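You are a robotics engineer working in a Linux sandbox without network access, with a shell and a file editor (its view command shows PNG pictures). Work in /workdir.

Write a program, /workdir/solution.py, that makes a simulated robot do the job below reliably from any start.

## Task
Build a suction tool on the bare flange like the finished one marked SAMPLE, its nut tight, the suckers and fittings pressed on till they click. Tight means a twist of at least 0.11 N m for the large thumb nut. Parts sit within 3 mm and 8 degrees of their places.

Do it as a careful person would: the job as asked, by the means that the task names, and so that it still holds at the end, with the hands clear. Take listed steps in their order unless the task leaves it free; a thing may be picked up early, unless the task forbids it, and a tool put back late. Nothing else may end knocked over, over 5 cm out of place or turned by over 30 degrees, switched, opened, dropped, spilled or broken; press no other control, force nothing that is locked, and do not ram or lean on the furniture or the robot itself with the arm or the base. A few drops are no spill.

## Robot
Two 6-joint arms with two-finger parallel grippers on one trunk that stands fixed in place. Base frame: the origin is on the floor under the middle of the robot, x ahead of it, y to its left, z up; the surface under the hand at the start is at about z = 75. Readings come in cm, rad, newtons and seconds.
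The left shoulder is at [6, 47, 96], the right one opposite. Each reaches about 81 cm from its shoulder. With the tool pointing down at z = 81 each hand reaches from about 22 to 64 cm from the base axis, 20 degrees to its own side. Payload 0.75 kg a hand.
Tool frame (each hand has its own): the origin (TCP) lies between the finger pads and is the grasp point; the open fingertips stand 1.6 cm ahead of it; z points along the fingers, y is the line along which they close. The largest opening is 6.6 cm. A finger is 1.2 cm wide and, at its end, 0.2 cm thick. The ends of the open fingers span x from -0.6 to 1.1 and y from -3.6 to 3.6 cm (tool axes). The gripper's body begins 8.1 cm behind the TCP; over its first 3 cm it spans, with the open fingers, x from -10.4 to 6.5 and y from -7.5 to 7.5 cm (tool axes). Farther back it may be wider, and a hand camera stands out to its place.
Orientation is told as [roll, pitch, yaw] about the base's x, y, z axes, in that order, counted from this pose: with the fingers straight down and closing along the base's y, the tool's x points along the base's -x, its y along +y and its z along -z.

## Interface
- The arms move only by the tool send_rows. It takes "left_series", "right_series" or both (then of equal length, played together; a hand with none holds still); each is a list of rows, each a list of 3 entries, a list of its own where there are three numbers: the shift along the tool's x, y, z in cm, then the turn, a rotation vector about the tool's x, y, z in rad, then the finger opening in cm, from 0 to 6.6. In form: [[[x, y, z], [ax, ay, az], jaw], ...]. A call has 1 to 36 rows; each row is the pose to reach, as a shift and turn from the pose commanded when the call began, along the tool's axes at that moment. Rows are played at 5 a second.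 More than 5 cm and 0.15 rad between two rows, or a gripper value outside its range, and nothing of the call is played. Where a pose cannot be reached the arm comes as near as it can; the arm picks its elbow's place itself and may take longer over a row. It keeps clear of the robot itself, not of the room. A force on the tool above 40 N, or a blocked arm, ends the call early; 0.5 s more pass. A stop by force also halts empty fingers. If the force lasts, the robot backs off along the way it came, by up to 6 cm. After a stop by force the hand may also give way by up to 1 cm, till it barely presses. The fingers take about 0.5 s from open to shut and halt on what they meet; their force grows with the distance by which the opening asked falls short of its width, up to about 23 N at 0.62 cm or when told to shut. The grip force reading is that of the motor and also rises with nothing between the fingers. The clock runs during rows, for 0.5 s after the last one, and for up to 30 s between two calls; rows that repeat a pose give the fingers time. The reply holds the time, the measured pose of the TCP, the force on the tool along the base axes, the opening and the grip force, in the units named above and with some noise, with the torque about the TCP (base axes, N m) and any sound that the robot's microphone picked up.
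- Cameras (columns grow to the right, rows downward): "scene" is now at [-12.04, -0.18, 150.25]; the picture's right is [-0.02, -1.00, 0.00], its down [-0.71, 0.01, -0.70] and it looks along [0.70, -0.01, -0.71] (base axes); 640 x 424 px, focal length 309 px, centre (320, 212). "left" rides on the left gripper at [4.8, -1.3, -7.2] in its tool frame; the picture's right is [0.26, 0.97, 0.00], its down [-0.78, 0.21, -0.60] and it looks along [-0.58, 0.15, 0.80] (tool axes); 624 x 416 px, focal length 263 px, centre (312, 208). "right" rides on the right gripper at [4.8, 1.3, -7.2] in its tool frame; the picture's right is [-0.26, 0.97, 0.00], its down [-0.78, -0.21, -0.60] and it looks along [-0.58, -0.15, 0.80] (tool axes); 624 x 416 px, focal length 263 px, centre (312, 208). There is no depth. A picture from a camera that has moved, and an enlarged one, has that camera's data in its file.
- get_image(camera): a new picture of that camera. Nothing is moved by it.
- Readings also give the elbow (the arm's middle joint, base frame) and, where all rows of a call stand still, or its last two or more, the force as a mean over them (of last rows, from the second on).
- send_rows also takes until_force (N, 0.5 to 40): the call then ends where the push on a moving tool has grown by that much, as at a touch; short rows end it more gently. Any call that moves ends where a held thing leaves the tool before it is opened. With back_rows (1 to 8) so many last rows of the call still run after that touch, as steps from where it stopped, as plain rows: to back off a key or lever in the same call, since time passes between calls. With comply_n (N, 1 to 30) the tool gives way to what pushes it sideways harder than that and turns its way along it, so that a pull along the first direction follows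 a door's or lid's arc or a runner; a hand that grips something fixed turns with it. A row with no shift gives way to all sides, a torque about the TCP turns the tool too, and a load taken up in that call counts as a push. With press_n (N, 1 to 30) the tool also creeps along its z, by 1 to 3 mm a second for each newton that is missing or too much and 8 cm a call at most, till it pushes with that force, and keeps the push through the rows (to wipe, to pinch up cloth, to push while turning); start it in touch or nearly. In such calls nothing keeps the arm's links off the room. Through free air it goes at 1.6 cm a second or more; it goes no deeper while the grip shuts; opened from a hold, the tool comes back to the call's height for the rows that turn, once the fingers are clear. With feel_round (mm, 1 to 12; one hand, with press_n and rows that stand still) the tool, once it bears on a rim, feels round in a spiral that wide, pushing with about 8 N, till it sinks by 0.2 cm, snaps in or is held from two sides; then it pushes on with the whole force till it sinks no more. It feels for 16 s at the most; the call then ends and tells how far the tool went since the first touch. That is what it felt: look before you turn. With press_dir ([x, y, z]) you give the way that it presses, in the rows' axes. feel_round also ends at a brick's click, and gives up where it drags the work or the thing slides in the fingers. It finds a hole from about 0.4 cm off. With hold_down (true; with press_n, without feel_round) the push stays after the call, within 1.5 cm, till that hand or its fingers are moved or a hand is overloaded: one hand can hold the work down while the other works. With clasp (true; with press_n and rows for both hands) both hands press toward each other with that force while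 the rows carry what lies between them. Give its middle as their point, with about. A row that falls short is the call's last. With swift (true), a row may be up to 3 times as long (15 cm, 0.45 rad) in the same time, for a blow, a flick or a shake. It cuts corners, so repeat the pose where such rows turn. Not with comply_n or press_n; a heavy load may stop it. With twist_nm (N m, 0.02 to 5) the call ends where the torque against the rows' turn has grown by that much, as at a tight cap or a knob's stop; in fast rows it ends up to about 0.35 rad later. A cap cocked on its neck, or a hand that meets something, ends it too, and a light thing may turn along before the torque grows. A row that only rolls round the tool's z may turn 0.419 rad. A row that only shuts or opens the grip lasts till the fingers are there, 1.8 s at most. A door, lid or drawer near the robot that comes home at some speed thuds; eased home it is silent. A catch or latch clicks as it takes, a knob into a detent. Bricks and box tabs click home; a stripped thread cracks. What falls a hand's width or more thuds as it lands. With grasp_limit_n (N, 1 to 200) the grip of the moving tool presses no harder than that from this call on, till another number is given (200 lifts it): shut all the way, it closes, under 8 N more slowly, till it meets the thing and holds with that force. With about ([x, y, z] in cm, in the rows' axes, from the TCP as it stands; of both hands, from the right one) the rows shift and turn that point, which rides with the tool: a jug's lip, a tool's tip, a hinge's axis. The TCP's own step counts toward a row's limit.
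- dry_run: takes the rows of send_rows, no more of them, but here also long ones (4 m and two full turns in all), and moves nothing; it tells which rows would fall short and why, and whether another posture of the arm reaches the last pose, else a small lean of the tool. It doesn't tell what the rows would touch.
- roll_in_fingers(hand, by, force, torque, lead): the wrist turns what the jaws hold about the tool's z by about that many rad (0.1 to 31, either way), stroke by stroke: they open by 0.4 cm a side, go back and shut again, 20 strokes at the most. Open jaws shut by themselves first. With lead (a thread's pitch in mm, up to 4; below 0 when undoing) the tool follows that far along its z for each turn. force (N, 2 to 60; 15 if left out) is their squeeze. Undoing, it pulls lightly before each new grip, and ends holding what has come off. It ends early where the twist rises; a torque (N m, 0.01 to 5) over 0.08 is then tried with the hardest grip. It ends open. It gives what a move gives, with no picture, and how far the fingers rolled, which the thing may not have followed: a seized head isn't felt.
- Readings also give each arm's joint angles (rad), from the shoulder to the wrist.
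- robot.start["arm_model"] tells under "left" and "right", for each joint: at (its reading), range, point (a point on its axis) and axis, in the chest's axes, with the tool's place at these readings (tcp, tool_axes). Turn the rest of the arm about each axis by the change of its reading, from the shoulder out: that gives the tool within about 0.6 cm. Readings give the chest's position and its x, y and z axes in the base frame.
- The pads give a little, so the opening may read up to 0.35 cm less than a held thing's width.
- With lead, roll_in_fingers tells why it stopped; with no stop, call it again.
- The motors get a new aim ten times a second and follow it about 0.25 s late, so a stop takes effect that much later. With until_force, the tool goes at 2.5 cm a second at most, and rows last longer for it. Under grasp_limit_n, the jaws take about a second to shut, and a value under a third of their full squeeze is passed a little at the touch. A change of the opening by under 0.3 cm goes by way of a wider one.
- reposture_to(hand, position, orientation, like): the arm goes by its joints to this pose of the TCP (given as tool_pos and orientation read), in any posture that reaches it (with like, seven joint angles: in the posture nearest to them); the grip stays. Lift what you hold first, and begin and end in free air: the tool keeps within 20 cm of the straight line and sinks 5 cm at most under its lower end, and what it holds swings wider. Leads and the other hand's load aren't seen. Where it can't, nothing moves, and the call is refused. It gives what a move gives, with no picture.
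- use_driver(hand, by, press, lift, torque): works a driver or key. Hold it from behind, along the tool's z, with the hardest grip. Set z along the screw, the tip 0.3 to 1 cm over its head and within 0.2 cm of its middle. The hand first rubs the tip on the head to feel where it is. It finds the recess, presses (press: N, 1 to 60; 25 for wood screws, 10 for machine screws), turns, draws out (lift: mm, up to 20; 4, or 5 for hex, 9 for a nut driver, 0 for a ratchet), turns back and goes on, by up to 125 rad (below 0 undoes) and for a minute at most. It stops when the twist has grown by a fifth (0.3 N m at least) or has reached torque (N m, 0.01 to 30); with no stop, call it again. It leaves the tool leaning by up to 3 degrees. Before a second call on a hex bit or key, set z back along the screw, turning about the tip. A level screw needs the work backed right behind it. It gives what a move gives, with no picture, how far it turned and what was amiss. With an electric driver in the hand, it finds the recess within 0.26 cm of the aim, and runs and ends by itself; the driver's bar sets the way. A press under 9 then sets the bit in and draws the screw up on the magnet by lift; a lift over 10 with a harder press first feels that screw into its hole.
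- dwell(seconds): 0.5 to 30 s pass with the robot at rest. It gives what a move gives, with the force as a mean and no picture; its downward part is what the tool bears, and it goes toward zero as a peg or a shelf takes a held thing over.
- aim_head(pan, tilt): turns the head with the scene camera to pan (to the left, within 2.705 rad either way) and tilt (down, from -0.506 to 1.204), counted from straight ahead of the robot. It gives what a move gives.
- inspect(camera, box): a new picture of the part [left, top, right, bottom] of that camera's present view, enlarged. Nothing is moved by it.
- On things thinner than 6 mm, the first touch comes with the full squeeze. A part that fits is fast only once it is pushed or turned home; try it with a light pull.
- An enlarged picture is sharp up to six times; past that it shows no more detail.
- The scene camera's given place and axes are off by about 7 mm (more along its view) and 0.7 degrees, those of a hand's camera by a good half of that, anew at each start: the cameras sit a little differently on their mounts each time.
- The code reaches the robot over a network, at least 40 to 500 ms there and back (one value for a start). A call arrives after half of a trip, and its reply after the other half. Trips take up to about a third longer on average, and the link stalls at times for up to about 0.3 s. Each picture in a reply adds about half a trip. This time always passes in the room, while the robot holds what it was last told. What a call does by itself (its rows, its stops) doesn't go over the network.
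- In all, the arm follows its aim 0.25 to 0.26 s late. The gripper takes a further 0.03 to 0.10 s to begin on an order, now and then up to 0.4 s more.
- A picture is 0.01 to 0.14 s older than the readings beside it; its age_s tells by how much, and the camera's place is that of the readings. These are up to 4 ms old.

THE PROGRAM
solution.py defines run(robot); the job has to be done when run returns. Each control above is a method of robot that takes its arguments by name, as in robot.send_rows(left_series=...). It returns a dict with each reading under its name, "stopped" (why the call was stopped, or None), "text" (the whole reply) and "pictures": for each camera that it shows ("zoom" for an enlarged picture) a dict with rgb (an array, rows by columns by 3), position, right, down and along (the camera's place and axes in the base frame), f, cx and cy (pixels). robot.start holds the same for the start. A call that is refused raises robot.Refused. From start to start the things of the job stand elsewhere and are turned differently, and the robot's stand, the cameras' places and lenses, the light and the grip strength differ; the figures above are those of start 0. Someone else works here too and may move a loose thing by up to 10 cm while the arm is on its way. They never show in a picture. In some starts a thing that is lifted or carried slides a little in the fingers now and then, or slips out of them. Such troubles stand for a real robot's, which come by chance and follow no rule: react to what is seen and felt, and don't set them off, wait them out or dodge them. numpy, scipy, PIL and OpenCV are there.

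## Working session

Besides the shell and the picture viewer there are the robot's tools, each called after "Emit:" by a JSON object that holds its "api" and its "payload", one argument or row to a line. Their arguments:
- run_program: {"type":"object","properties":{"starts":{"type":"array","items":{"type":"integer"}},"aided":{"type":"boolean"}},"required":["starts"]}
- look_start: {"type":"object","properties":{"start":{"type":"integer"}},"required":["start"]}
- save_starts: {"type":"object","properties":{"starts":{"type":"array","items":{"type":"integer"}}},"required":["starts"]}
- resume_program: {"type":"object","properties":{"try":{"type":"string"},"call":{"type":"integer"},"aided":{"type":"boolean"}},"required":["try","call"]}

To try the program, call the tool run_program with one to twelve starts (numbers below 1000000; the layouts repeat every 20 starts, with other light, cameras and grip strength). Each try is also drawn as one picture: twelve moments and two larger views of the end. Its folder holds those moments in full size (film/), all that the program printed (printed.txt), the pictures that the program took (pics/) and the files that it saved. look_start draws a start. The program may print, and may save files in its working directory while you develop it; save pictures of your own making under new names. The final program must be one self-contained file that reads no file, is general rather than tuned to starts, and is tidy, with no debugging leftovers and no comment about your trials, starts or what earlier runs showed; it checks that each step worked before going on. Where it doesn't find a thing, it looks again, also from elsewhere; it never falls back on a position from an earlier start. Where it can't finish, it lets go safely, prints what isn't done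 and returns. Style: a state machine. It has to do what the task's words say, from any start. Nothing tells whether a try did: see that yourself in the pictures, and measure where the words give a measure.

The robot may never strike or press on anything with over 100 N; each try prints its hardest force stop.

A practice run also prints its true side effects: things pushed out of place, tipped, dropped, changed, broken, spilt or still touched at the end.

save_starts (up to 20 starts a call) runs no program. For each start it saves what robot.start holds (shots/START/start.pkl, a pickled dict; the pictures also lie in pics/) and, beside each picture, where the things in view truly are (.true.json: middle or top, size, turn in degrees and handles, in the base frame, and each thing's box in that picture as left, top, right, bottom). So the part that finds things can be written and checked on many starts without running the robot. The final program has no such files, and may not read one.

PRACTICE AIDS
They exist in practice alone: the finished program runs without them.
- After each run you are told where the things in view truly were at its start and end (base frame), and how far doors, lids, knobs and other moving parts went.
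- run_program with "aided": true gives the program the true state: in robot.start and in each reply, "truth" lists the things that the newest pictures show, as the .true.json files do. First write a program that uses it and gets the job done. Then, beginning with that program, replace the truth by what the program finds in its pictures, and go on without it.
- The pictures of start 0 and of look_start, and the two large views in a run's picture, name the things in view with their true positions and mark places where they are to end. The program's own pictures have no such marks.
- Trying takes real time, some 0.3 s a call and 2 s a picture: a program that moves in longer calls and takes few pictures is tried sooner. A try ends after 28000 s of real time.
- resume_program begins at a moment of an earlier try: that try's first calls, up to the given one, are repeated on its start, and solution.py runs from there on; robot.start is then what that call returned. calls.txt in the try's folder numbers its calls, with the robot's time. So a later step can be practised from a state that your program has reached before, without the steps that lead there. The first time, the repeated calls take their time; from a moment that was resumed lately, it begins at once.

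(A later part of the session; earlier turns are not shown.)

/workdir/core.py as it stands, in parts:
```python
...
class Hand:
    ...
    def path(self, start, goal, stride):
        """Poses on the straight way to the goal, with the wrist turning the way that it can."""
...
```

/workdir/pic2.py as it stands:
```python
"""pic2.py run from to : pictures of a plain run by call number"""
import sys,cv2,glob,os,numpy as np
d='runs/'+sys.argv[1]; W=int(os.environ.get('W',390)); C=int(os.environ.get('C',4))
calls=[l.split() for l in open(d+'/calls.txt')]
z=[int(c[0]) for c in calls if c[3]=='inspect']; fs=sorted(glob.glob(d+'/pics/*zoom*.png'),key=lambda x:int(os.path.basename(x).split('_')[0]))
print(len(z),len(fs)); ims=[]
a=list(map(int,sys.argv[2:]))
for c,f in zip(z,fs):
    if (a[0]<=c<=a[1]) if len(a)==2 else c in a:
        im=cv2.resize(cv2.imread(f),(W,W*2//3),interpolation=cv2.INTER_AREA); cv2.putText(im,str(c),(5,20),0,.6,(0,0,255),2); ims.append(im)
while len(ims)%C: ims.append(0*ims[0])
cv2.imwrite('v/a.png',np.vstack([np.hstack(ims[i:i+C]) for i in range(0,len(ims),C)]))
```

View /workdir/v/end046.png

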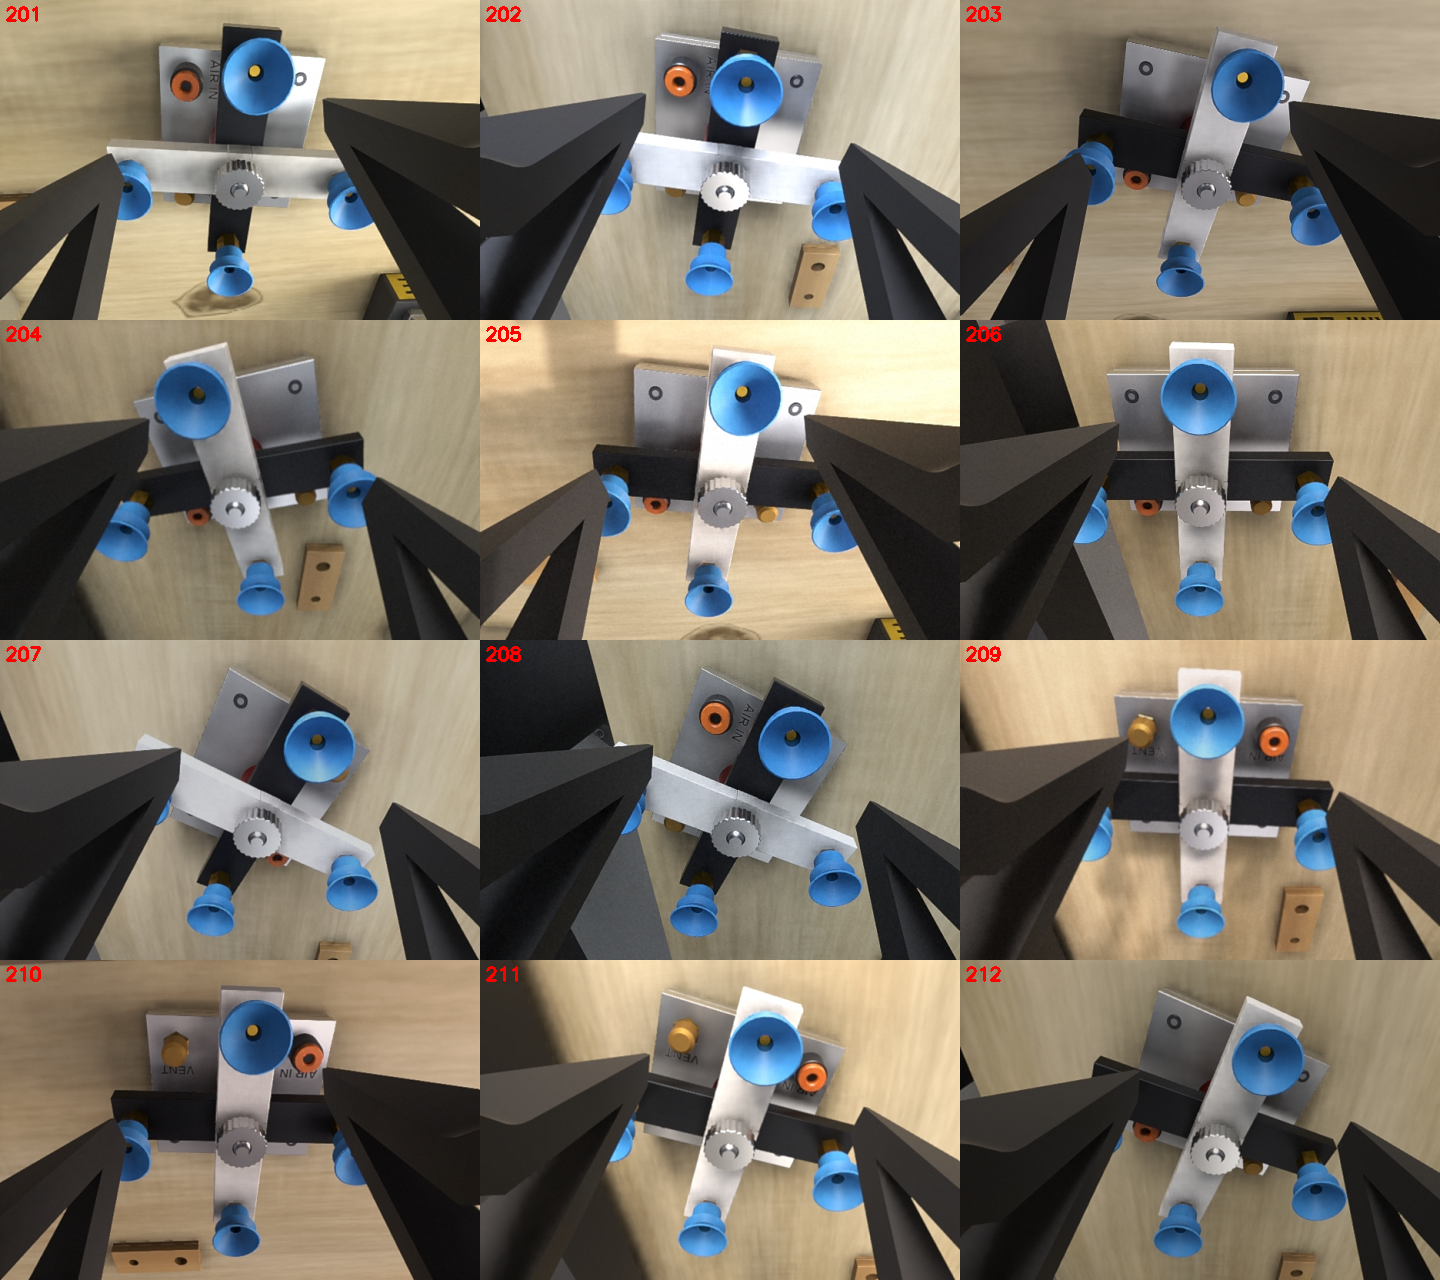

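```bash
cd /workdir && head -30 runs/046_start201/calls.txt | cut -c1-160; python - <<'E'
import cv2,glob,os,numpy as np
ims=[]
for d in ('runs/046_start206','runs/046_start209'):
    fs=sorted(glob.glob(d+'/pics/*zoom*.png'),key=lambda x:int(os.path.basename(x).split('_')[0]))
    for f in (fs[len(fs)*42//100],fs[-3],fs[-2]):
        im=cv2.resize(cv2.imread(f),(420,280),interpolation=cv2.INTER_AREA); cv2.putText(im,d[-3:],(5,20),0,.6,(0,0,255),2); ims.append(im)
cv2.imwrite('v/col046.png',np.vstack([np.hstack(ims[i:i+3]) for i in range(0,6,3)]))
E
grep -n -i "stop\|left the" runs/046_start20[19]/calls.txt | cut -c1-200; for s in 201 209 211; do grep -n aim_head runs/046_start$s/calls.txt; done
```

```text
1 4.0 s send_rows
2 7.2 s send_rows
3 8.4 s aim_head
4 8.6 s get_image
5 8.8 s inspect
6 9.1 s inspect
7 9.4 s inspect
8 9.7 s inspect
9 9.9 s inspect
10 10.2 s inspect
11 22.4 s send_rows
12 22.6 s get_image
13 23.0 s inspect
14 26.8 s send_rows
15 27.0 s get_image
16 27.4 s inspect
17 31.5 s send_rows
18 31.7 s inspect
19 35.7 s send_rows
20 35.8 s inspect
21 39.8 s send_rows
22 40.0 s inspect
23 45.2 s send_rows
24 50.0 s send_rows
25 50.2 s get_image
26 50.6 s inspect
27 54.3 s send_rows
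28 54.5 s get_image
29 54.9 s inspect
30 59.0 s send_rows
3:3 8.4 s aim_head
151:151 243.9 s aim_head
3:3 8.5 s aim_head
68:68 134.1 s aim_head
3:3 8.3 s aim_head
64:64 111.6 s aim_head
108:108 193.9 s aim_head
```

View /workdir/v/col046.png

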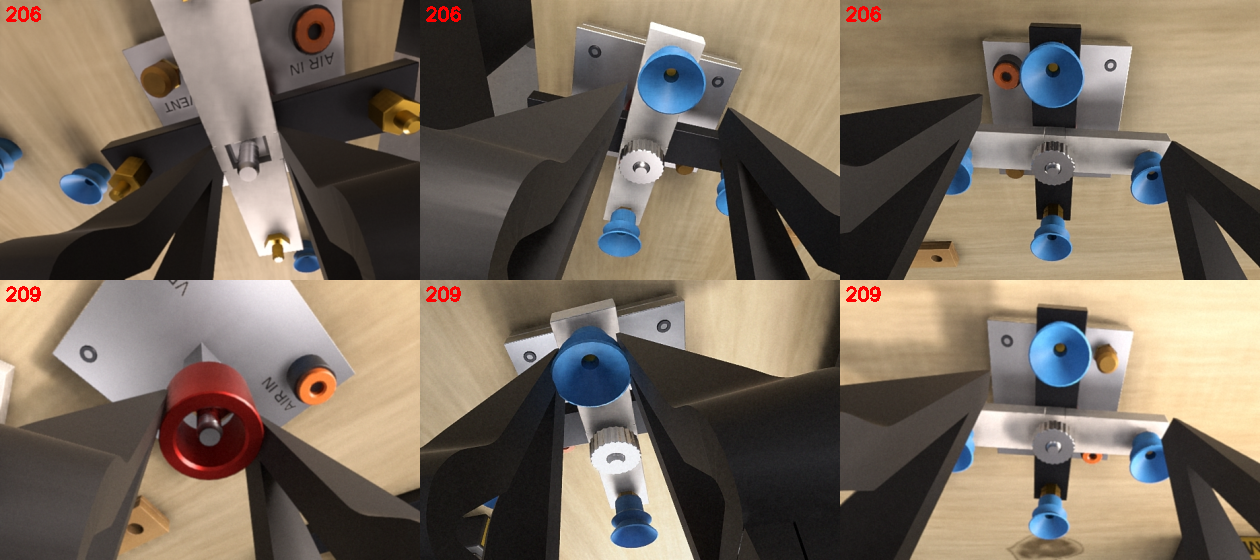

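```bash
cd /workdir && W=310 C=5 python pic2.py 046_start201 138 162 && cp v/a.png v/i201.png; W=310 C=5 python pic2.py 046_start209 56 82 && cp v/a.png v/i209.png; W=310 C=5 python pic2.py 046_start211 82 120 && cp v/a.png v/i211.png
```

```text
188 188
221 221
213 213
```

View /workdir/v/i211.png

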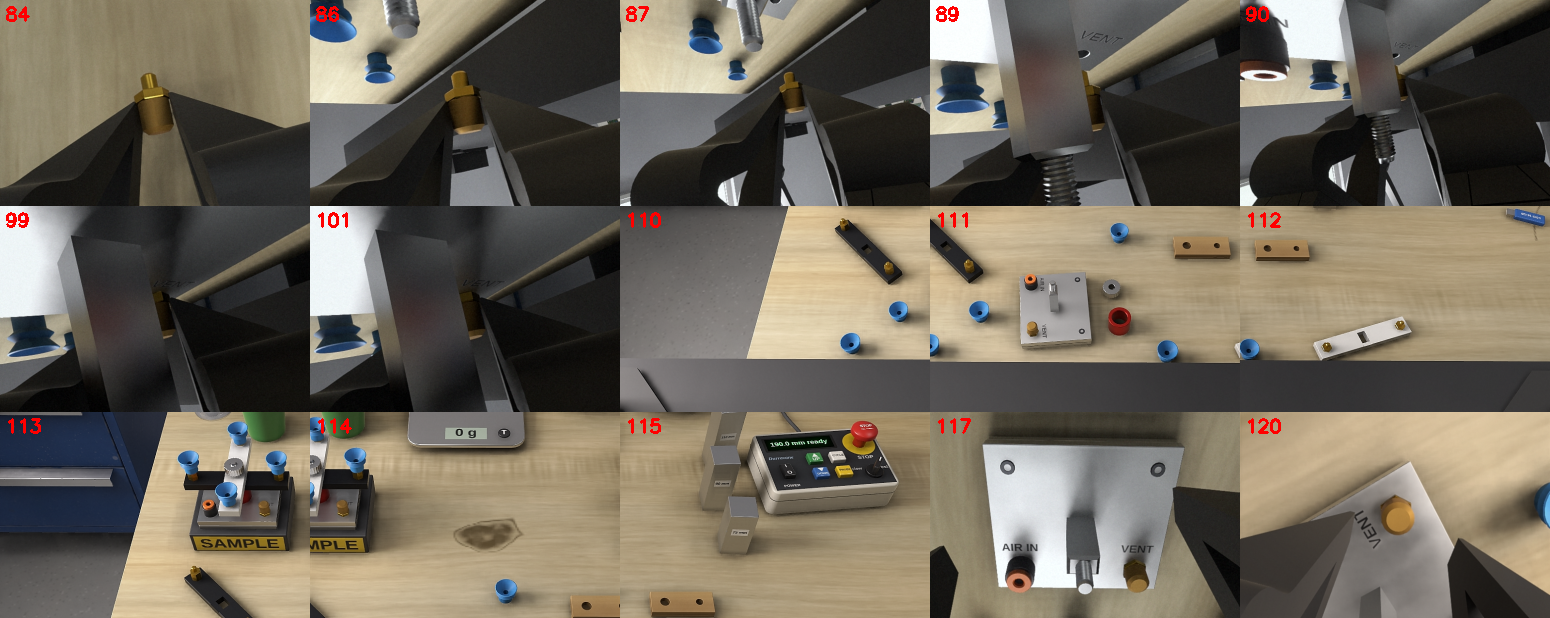

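View /workdir/v/i201.png

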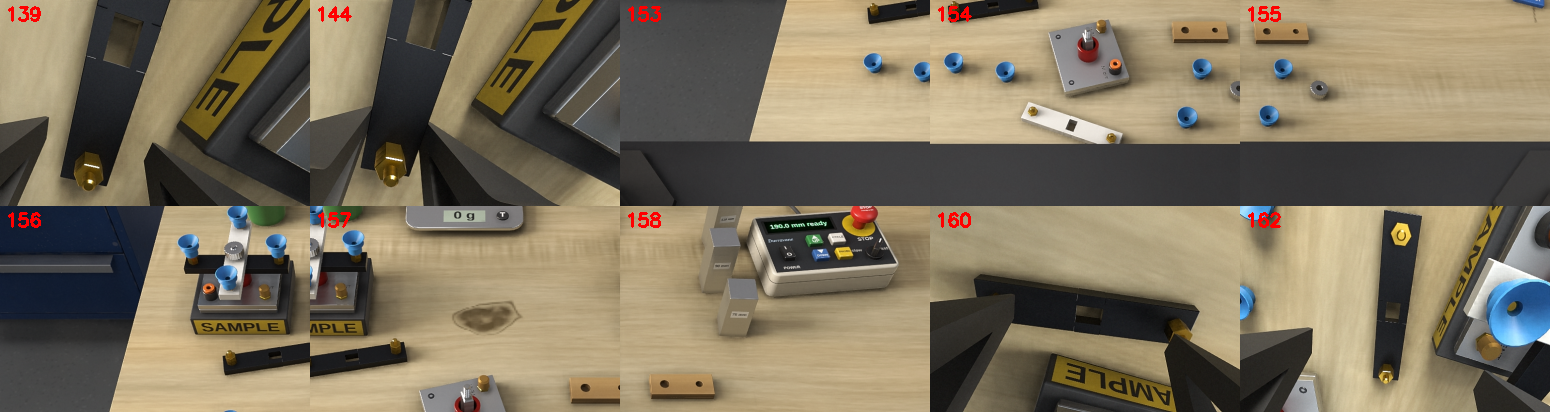

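View /workdir/v/i209.png

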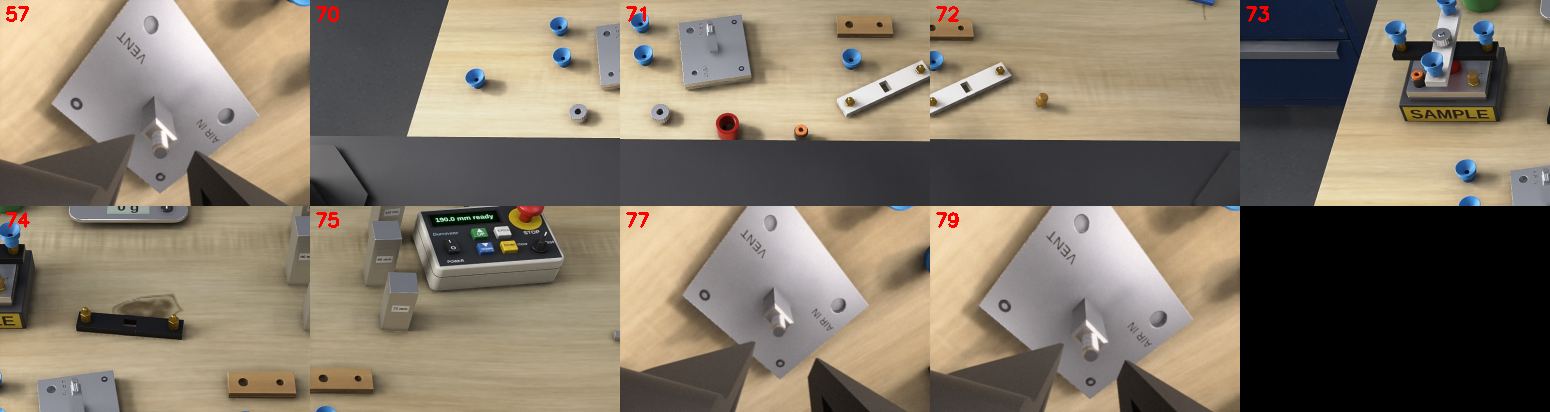

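```bash
cd /workdir; cmp solution.py sol_046.py && cat src/f_planning.py
```

```text
# ---------------------------------------------------------------- planning

class Relief:
    """How high things stand over each cell of the bench, grown sideways by several margins."""

    MARGINS = (0.0, 0.2, 0.4, 0.8, 1.6)

    def __init__(self, bodies=(), heights=None):
        if heights is None:
            heights = np.zeros((round((FAR - NEAR) / CELL), round(2 * SIDE / CELL)), np.float32)
        solids = [apply(frame, corners) for shape, frame in bodies for corners in shape.solids]
        for corners in sorted(solids, key=lambda corners: corners[:, 2].max()):
            cv2.fillConvexPoly(heights, cv2.convexHull(self.cells(corners)), corners[:, 2].max() - BENCH)
        self.heights = heights
        self.layers = np.dstack([cv2.dilate(heights, disc(margin / CELL)) for margin in self.MARGINS])
        self.layers[self.layers == 0] = -np.inf

    @staticmethod
    def cells(points):
        return np.int32(([SIDE, FAR] - points[..., 1::-1]) / CELL)

    def overlap(self, points):
        """For each set of points and each margin, how far the points would have to rise to be clear."""
        cells = self.cells(points).clip(0, np.array(self.layers.shape[1::-1]) - 1)
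        return (self.layers[cells[..., 1], cells[..., 0]] - np.float32(points[..., 2:] - BENCH)).max(-2)

    def crowding(self, points, costs, steep=0.0):
        """For each set of points, the cost of the narrowest margin that it breaks; more beside something steep."""
        overlap = self.overlap(points)
        return np.where(overlap > -0.5 * np.array(self.MARGINS), costs * (1 + steep * (overlap > 1)), 0).max(-1)


class Bench:
    """What is known about the things on the bench, and how far the tool is built."""

    SEARCH_ORDER = (BLACK_ARM, WHITE_ARM, COLLAR, SUCKER, HOSE_FITTING, SILENCER, NUT)
    ROBOT = (ROBOT_DECK, pose([0.8, 0, 0.8]))  # with the distance that the arms keep from it

    def __init__(self):
        self.flange, self.sample, self.loose = None, None, []
        self.done, self.tight = [], False
        self.clutter = Relief()
        self.flange_was = None  # its pose before the last survey
        self.mirages = []       # parts that a closer look or a try to pick them did not bear out

    @property
    def next_steps(self):
        left = [step for step in STEPS if step not in self.done]
        return [step for step in left if step.kind is left[0].kind]

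    @property
    def missing(self):
        """The kind of thing that is needed next but hasn't been found."""
        if self.flange is None:
            return FLANGE
        return next((step.kind for step in self.next_steps if not self.parts(step.kind)), None)

    def parts(self, kind):
        return [thing for thing in self.loose if thing.kind is kind]

    def bodies(self, without=None):
        things = [thing for thing in (self.flange, *self.loose) if thing not in (None, without)]
        return [(thing.shape, thing.frame) for thing in things] + [(SAMPLE, self.sample)] * (self.sample is not None)

    def relief(self, without=None):
        return Relief(self.bodies(without) + [self.ROBOT])

    def take_stock(self, survey):
        """Looks in the survey for whatever isn't known yet."""
        for body in self.bodies():
            survey.note(*body)
        if self.sample is None:
            self.sample = survey.find_sample()
        if self.flange is None:
            self.flange = survey.find_flange(self.flange_kind, assembly(self.done, self.tight), self.flange_was)
        for kind in self.SEARCH_ORDER:
            missing = sum(step.kind is kind and step not in self.done for step in STEPS) - len(self.parts(kind))
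            if missing > 0:
                self.loose += survey.find_parts(kind, missing, [one.middle for one in self.mirages if one.kind is kind])

    def gap_to_plate(self, point):
        """How far a point lies beside the flange's plate, seen from above; less than zero over it."""
        return (abs(apply(inv(self.flange.frame), point)[:2]) - PLATE[0]).max()

    def rests_near(self, kind, place, yaw):
        """Poses in which a part may rest at a place, flat or propped on something, each with its spread."""
        gap = self.gap_to_plate(place)
        for frames, turn in kind.ways_to_rest(place, yaw):
            for frame in frames:
                yield shifted(frame, PLATE_TOP * (gap < 0) * UP), np.array([0.7, 0.7, 0.1, 0.004, 0.004, turn])
                if abs(gap) < 2 or not kind.round:
                    yield shifted(frame, UP), np.array([0.7, 0.7, 0.6, 0.15, 0.15, max(turn, 0.12)])

    def search_flange(self, picture):
        """Looks for the missing part on the flange's plate and close around it."""
        kind, fits = self.missing, []
        picture.blockers.append((self.flange.shape, self.flange.frame))
        for place in apply(self.flange.frame, grid(*PLATE[0] + 1, 2.6)):
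            for yaw in [0] if kind.round else np.arange(8) * np.pi / 8:
                fits += [fit([picture], kind.shape, frame, spread, pose(apply(frame, kind.middle)), 1)
                         for frame, spread in self.rests_near(kind, place, yaw) if kind.round or tilt(frame) < 0.5]
        for found in sorted(fits, key=lambda one: -one.matched * one.share):
            thing = Thing(kind, kind.shape, found.frame, True)
            if found.share > 0.5 and all(norm(thing.middle - other.middle) > 1.2 for other in self.mirages):
                self.loose.append(thing)
                return

    def best_rest(self, thing, pictures):
        """The pose of a part that matches two pictures best, after the share of its edges that match."""
        rests = [(thing.frame, np.array([0.5, 0.5, 0.06, 0.004, 0.004, 0.06])),
                 *self.rests_near(thing.kind, thing.middle, bearing(thing.frame[:3, 0]))]
        options = []
        for frame, spread in rests:
            first = fit(pictures[:1], thing.shape, frame, spread)
            second = fit(pictures[1:], thing.shape, first.frame, np.maximum(spread / 3, [0, 0, 0.06, 0, 0, 0]))
            share = (first.matched + second.matched) / max(first.seen + second.seen, 60)
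            if not thing.kind.round:
                pins = np.r_[pictures[0].shows_pins(thing.shape, first.frame),
                             pictures[1].shows_pins(thing.shape, second.frame)]
                share *= pins.sum() / max(len(pins), 20)
            options.append((share - 0.5 * spread[3], second.frame))
        return max(options, key=lambda option: option[0])

    @property
    def flange_kind(self):
        return FLANGE_WITH_NUT if self.tight else FLANGE

    def rebuild(self):
        self.flange.kind, self.flange.shape = self.flange_kind, assembly(self.done, self.tight)

    def free_spots(self, thing, work_place, count):
        """Poses with room for the thing and the fingers, far apart and as near to both arms as can be."""
        room = grid(*thing.shape.corners[:, :2].max(0) + ([1.6, 1.6] if thing.kind.round else [0.8, 1.8]), 1.5)
        spots = grid(13, 24, 1.0) + [39, 0, BENCH]
        relief = Relief(self.bodies(thing) + [(assembly(STEPS), work_place), self.ROBOT])
        for yaw in [0] if thing.kind.round else np.arange(8) * np.pi / 8:
            points = spots[:, None] + room @ rot(-yaw * UP)
            costs = (relief.crowding(points, (np.inf, 4, 3, 2, 1)) + self.clutter.crowding(points, (30, 4, 3, 2, 1))
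                     + 0.4 * norm(spots[:, :2] - [33, 0]))
            for _ in range(count):
                if np.isfinite(costs.min()):
                    spot = spots[costs.argmin()]
                    costs[norm(spots - spot) < 6] = np.inf
                    yield on_bench(spot, yaw)

    def work_place(self, hands, hemmed):
        """Where to build: upright under both hands, and away from parts that the flange now hems in.

        Gives the flange's pose there (None to leave it where it is) and the parts that are in the way.
        """
        here = levelled(self.flange.frame)
        frames = np.array([here] + [on_bench(spot, bearing(here[:3, 0]) + turn) for turn in (0, 0.4, -0.4)
                                    for spot in np.mgrid[28:49:1.0, -14:15:1.0].reshape(2, -1).T])
        moving = np.arange(len(frames)) > 0
        near, far = np.sort([norm(frames[:, :2, 3] - hand.shoulder[:2]) for hand in hands], 0)
        plate = apply_each(frames, grid(*PLATE[0], 1.8))
        costs = (100 * (near > np.where(moving, 56.0, 57.3)) + np.interp(far, [53, 58, 61, 72], [0, 1.5, 8, 14])
                 + 7 * ramp(frames[:, 0, 3], 35, 25) ** 2
                 + moving * ((12 if self.done else 2.5) + 0.03 * norm(frames[:, :3, 3] - here[:3, 3])
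                             + norm(frames[:, :3, 0] - here[:3, 0]) + self.clutter.crowding(plate, (30, 9, 6, 3, 1))))
        pins = np.array([(rot(drift * UP) @ step.seat[:3, 3])[:2] for step in STEPS if step.carrier for drift in (0, -0.3)])
        blocking = []
        for thing in self.loose:
            points = apply_each(np.linalg.inv(frames), apply(thing.frame, np.vstack(thing.shape.points)[::7]))[..., :2]
            gap = norm((abs(points) - PLATE[0]).clip(min=0)).min(1)
            blocks = moving & (gap < 1.3)
            if thing.kind in (NUT, SUCKER, WHITE_ARM):
                blocks |= norm(points[:, :, None] - pins).min((1, 2)) < np.where(moving, 3.2, 2.3)
            blocking.append(blocks)
            costs += np.where(blocks, 4, 0.4 * moving * ramp(gap, 2.5, 1.3)) + 60 * (thing in hemmed) * ramp(gap, 5, 3)
        best = costs.argmin()
        return frames[best] if best else None, [thing for thing, blocks in zip(self.loose, blocking) if blocks[best]]


@dataclass
class Transfer:
    """How a thing gets from one pose to another."""

    cost: float
    thing: Thing
    hand: Hand
    grasp: np.ndarray   # the tool in the thing's frame
    width: float        # of the thing in this grasp
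    start: np.ndarray
    end: np.ndarray
    step: Step = None   # the step that it does, unless it only puts the thing down


class Planner:
    """Chooses the hand and the grasp for one thing. A thing that is held keeps those of its transfer."""

    DETOUR = 6.0  # the cost of putting the thing down and picking it up again

    def __init__(self, bench, hands, thing, holding=None):
        self.bench, self.thing, self.kind = bench, thing, thing.kind
        if holding:
            self.hands, self.grasps, self.width = [holding.hand], holding.grasp[None], holding.width
        elif thing.upright or self.kind.round:
            self.hands, self.grasps, self.width = hands, self.kind.grasps, self.kind.width
        else:
            self.hands, self.grasps, self.width = hands, EDGE_GRASPS, ARM_THICKNESS
        self.by_edge = self.width != self.kind.width
        self.relief = bench.relief(thing)
        self.at_start = np.zeros((1, 1, 1)) if holding else self.costs(thing.frame, PICK_SPARE)

    def costs(self, frame, spare, facing=None):
        """What it costs to hold the thing at this frame, by hand, symmetry and grasp."""
        tools = frame @ self.kind.symmetries[:, None] @ self.grasps
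        costs = np.array([hand.strain(tools) for hand in self.hands])
        if self.by_edge:
            costs += 12 * abs(self.grasps[:, 1, 1])
        else:
            costs += np.where(abs(tools[..., 2, 1]) > 0.4, np.inf, (tools[..., 2, 1] / 0.15) ** 2)
        usable = np.isfinite(costs).any(0)
        points = apply_each(tools[usable], gripper_points(self.width + spare))
        lowest = points[..., 2].min(1, initial=np.inf) - apply(frame, self.thing.shape.corners)[:, 2].min()
        costs[:, usable] += (self.relief.crowding(points, (np.inf, 7, 3.5, 1.0, 0.2), steep=2)
                             + self.bench.clutter.crowding(points, (5, 3, 2, 1, 0.3)) + 20 * ramp(lowest, 0.15, -0.3))
        if facing is not None:
            off_middle = norm(apply_each(self.grasps, FINGERTIP[None])[:, 0, :2])
            costs += 0.1 * tools[..., :2, 0] @ (facing - frame[:3, 3])[:2] + 20 * ramp(off_middle, 0.7, 4)
        return costs

    def link(self, at_start, start, at_end, end, step=None):
        total = at_start.min(1) + at_end.min(1)
        hand, grasp = np.unravel_index(total.argmin(), total.shape)
        first, last = (self.kind.symmetries[costs[hand, :, grasp].argmin()] for costs in (at_start, at_end))
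        return Transfer(total.min(), self.thing, self.hands[hand], self.grasps[grasp], self.width,
                        start @ first, end @ last, step)

    def to_frame(self, frame):
        return self.link(self.at_start, self.thing.frame, self.costs(frame, RELEASE_SPARE), frame)

    def in_place(self, step):
        """Takes hold of a part that is already on its way into its seat."""
        costs = self.costs(self.thing.frame, PICK_SPARE, self.bench.flange.position).clip(max=1e3)
        return self.link(costs, self.thing.frame, costs, self.thing.frame, step)

    def to_seat(self, step, flange, start=None):
        seat = flange @ step.seat
        origin = (self.at_start, self.thing.frame) if start is None else (self.costs(start, PICK_SPARE), start)
        return self.link(*origin, self.costs(seat, RELEASE_SPARE, flange[:3, 3]), seat, step)

    def to_free_spot(self, hands, flange):
        """Puts the thing where it is out of the way and easy to take to its seat, standing if that can be."""
        step = next(step for step in STEPS if step.kind is self.kind and step not in self.bench.done)
        onward, options = Planner(self.bench, hands, self.thing), []
        for spot in self.bench.free_spots(self.thing, flange, 4):
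            frames = [spot]
            if self.by_edge:
                frames = [self.kind.resting(apply(flat, [0, -1.4, 0]), spin(flat), TIPPING)
                          for flat in spot @ self.kind.symmetries]
            elif not self.thing.upright:
                frames += [self.kind.resting(spot[:3, 3], yaw, ON_SIDE) for yaw in np.arange(6) * np.pi / 3]
            for frame in frames:
                options.append(self.to_frame(frame))
                options[-1].cost += self.DETOUR + min(onward.to_seat(step, flange, frame).cost, 30 + 10 * tilt(frame))
        if not options:
            raise Setback(f"there is no room for the {self.kind.name}")
        return min(options, key=lambda transfer: transfer.cost)
```

```bash
cd /workdir && W=310 C=5 python pic2.py 046_start211 58 84; sed -n 58,135p runs/046_start211/calls.txt | tr '\n' ';' | sed 's/send_rows/R/g;s/inspect/I/g'
```

```text
213 213
58 102.7 s R;59 102.8 s I;60 105.0 s R;61 105.1 s I;62 107.2 s R;63 110.5 s R;64 111.6 s aim_head;65 111.7 s get_image;66 111.8 s I;67 112.0 s I;68 112.2 s I;69 112.3 s I;70 112.5 s I;71 112.6 s I;72 126.2 s R;73 126.3 s I;74 130.4 s R;75 130.5 s I;76 139.5 s R;77 139.6 s I;78 144.6 s R;79 144.7 s I;80 146.4 s R;81 147.6 s R;82 149.7 s R;83 151.1 s R;84 151.2 s I;85 157.5 s R;86 157.6 s I;87 157.9 s I;88 160.2 s R;89 160.3 s I;90 160.7 s I;91 162.0 s R;92 163.0 s R;93 164.0 s R;94 165.9 s R;95 166.9 s R;96 171.0 s R;97 172.0 s R;98 176.0 s R;99 176.1 s I;100 178.2 s R;101 178.3 s I;102 180.5 s R;103 181.5 s R;104 183.3 s R;105 185.0 s R;106 186.8 s R;107 192.8 s R;108 193.9 s aim_head;109 194.0 s get_image;110 194.1 s I;111 194.3 s I;112 194.5 s I;113 194.6 s I;114 194.8 s I;115 194.9 s I;116 207.5 s R;117 207.6 s I;118 212.7 s R;119 217.4 s R;120 217.5 s I;121 219.7 s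 R;122 219.8 s I;123 221.4 s R;124 222.7 s R;125 224.9 s R;126 225.0 s I;127 225.2 s I;128 226.5 s R;129 227.9 s R;130 228.0 s I;131 228.3 s I;132 230.5 s R;133 230.6 s I;134 230.8 s I;135 232.5 s R;
```

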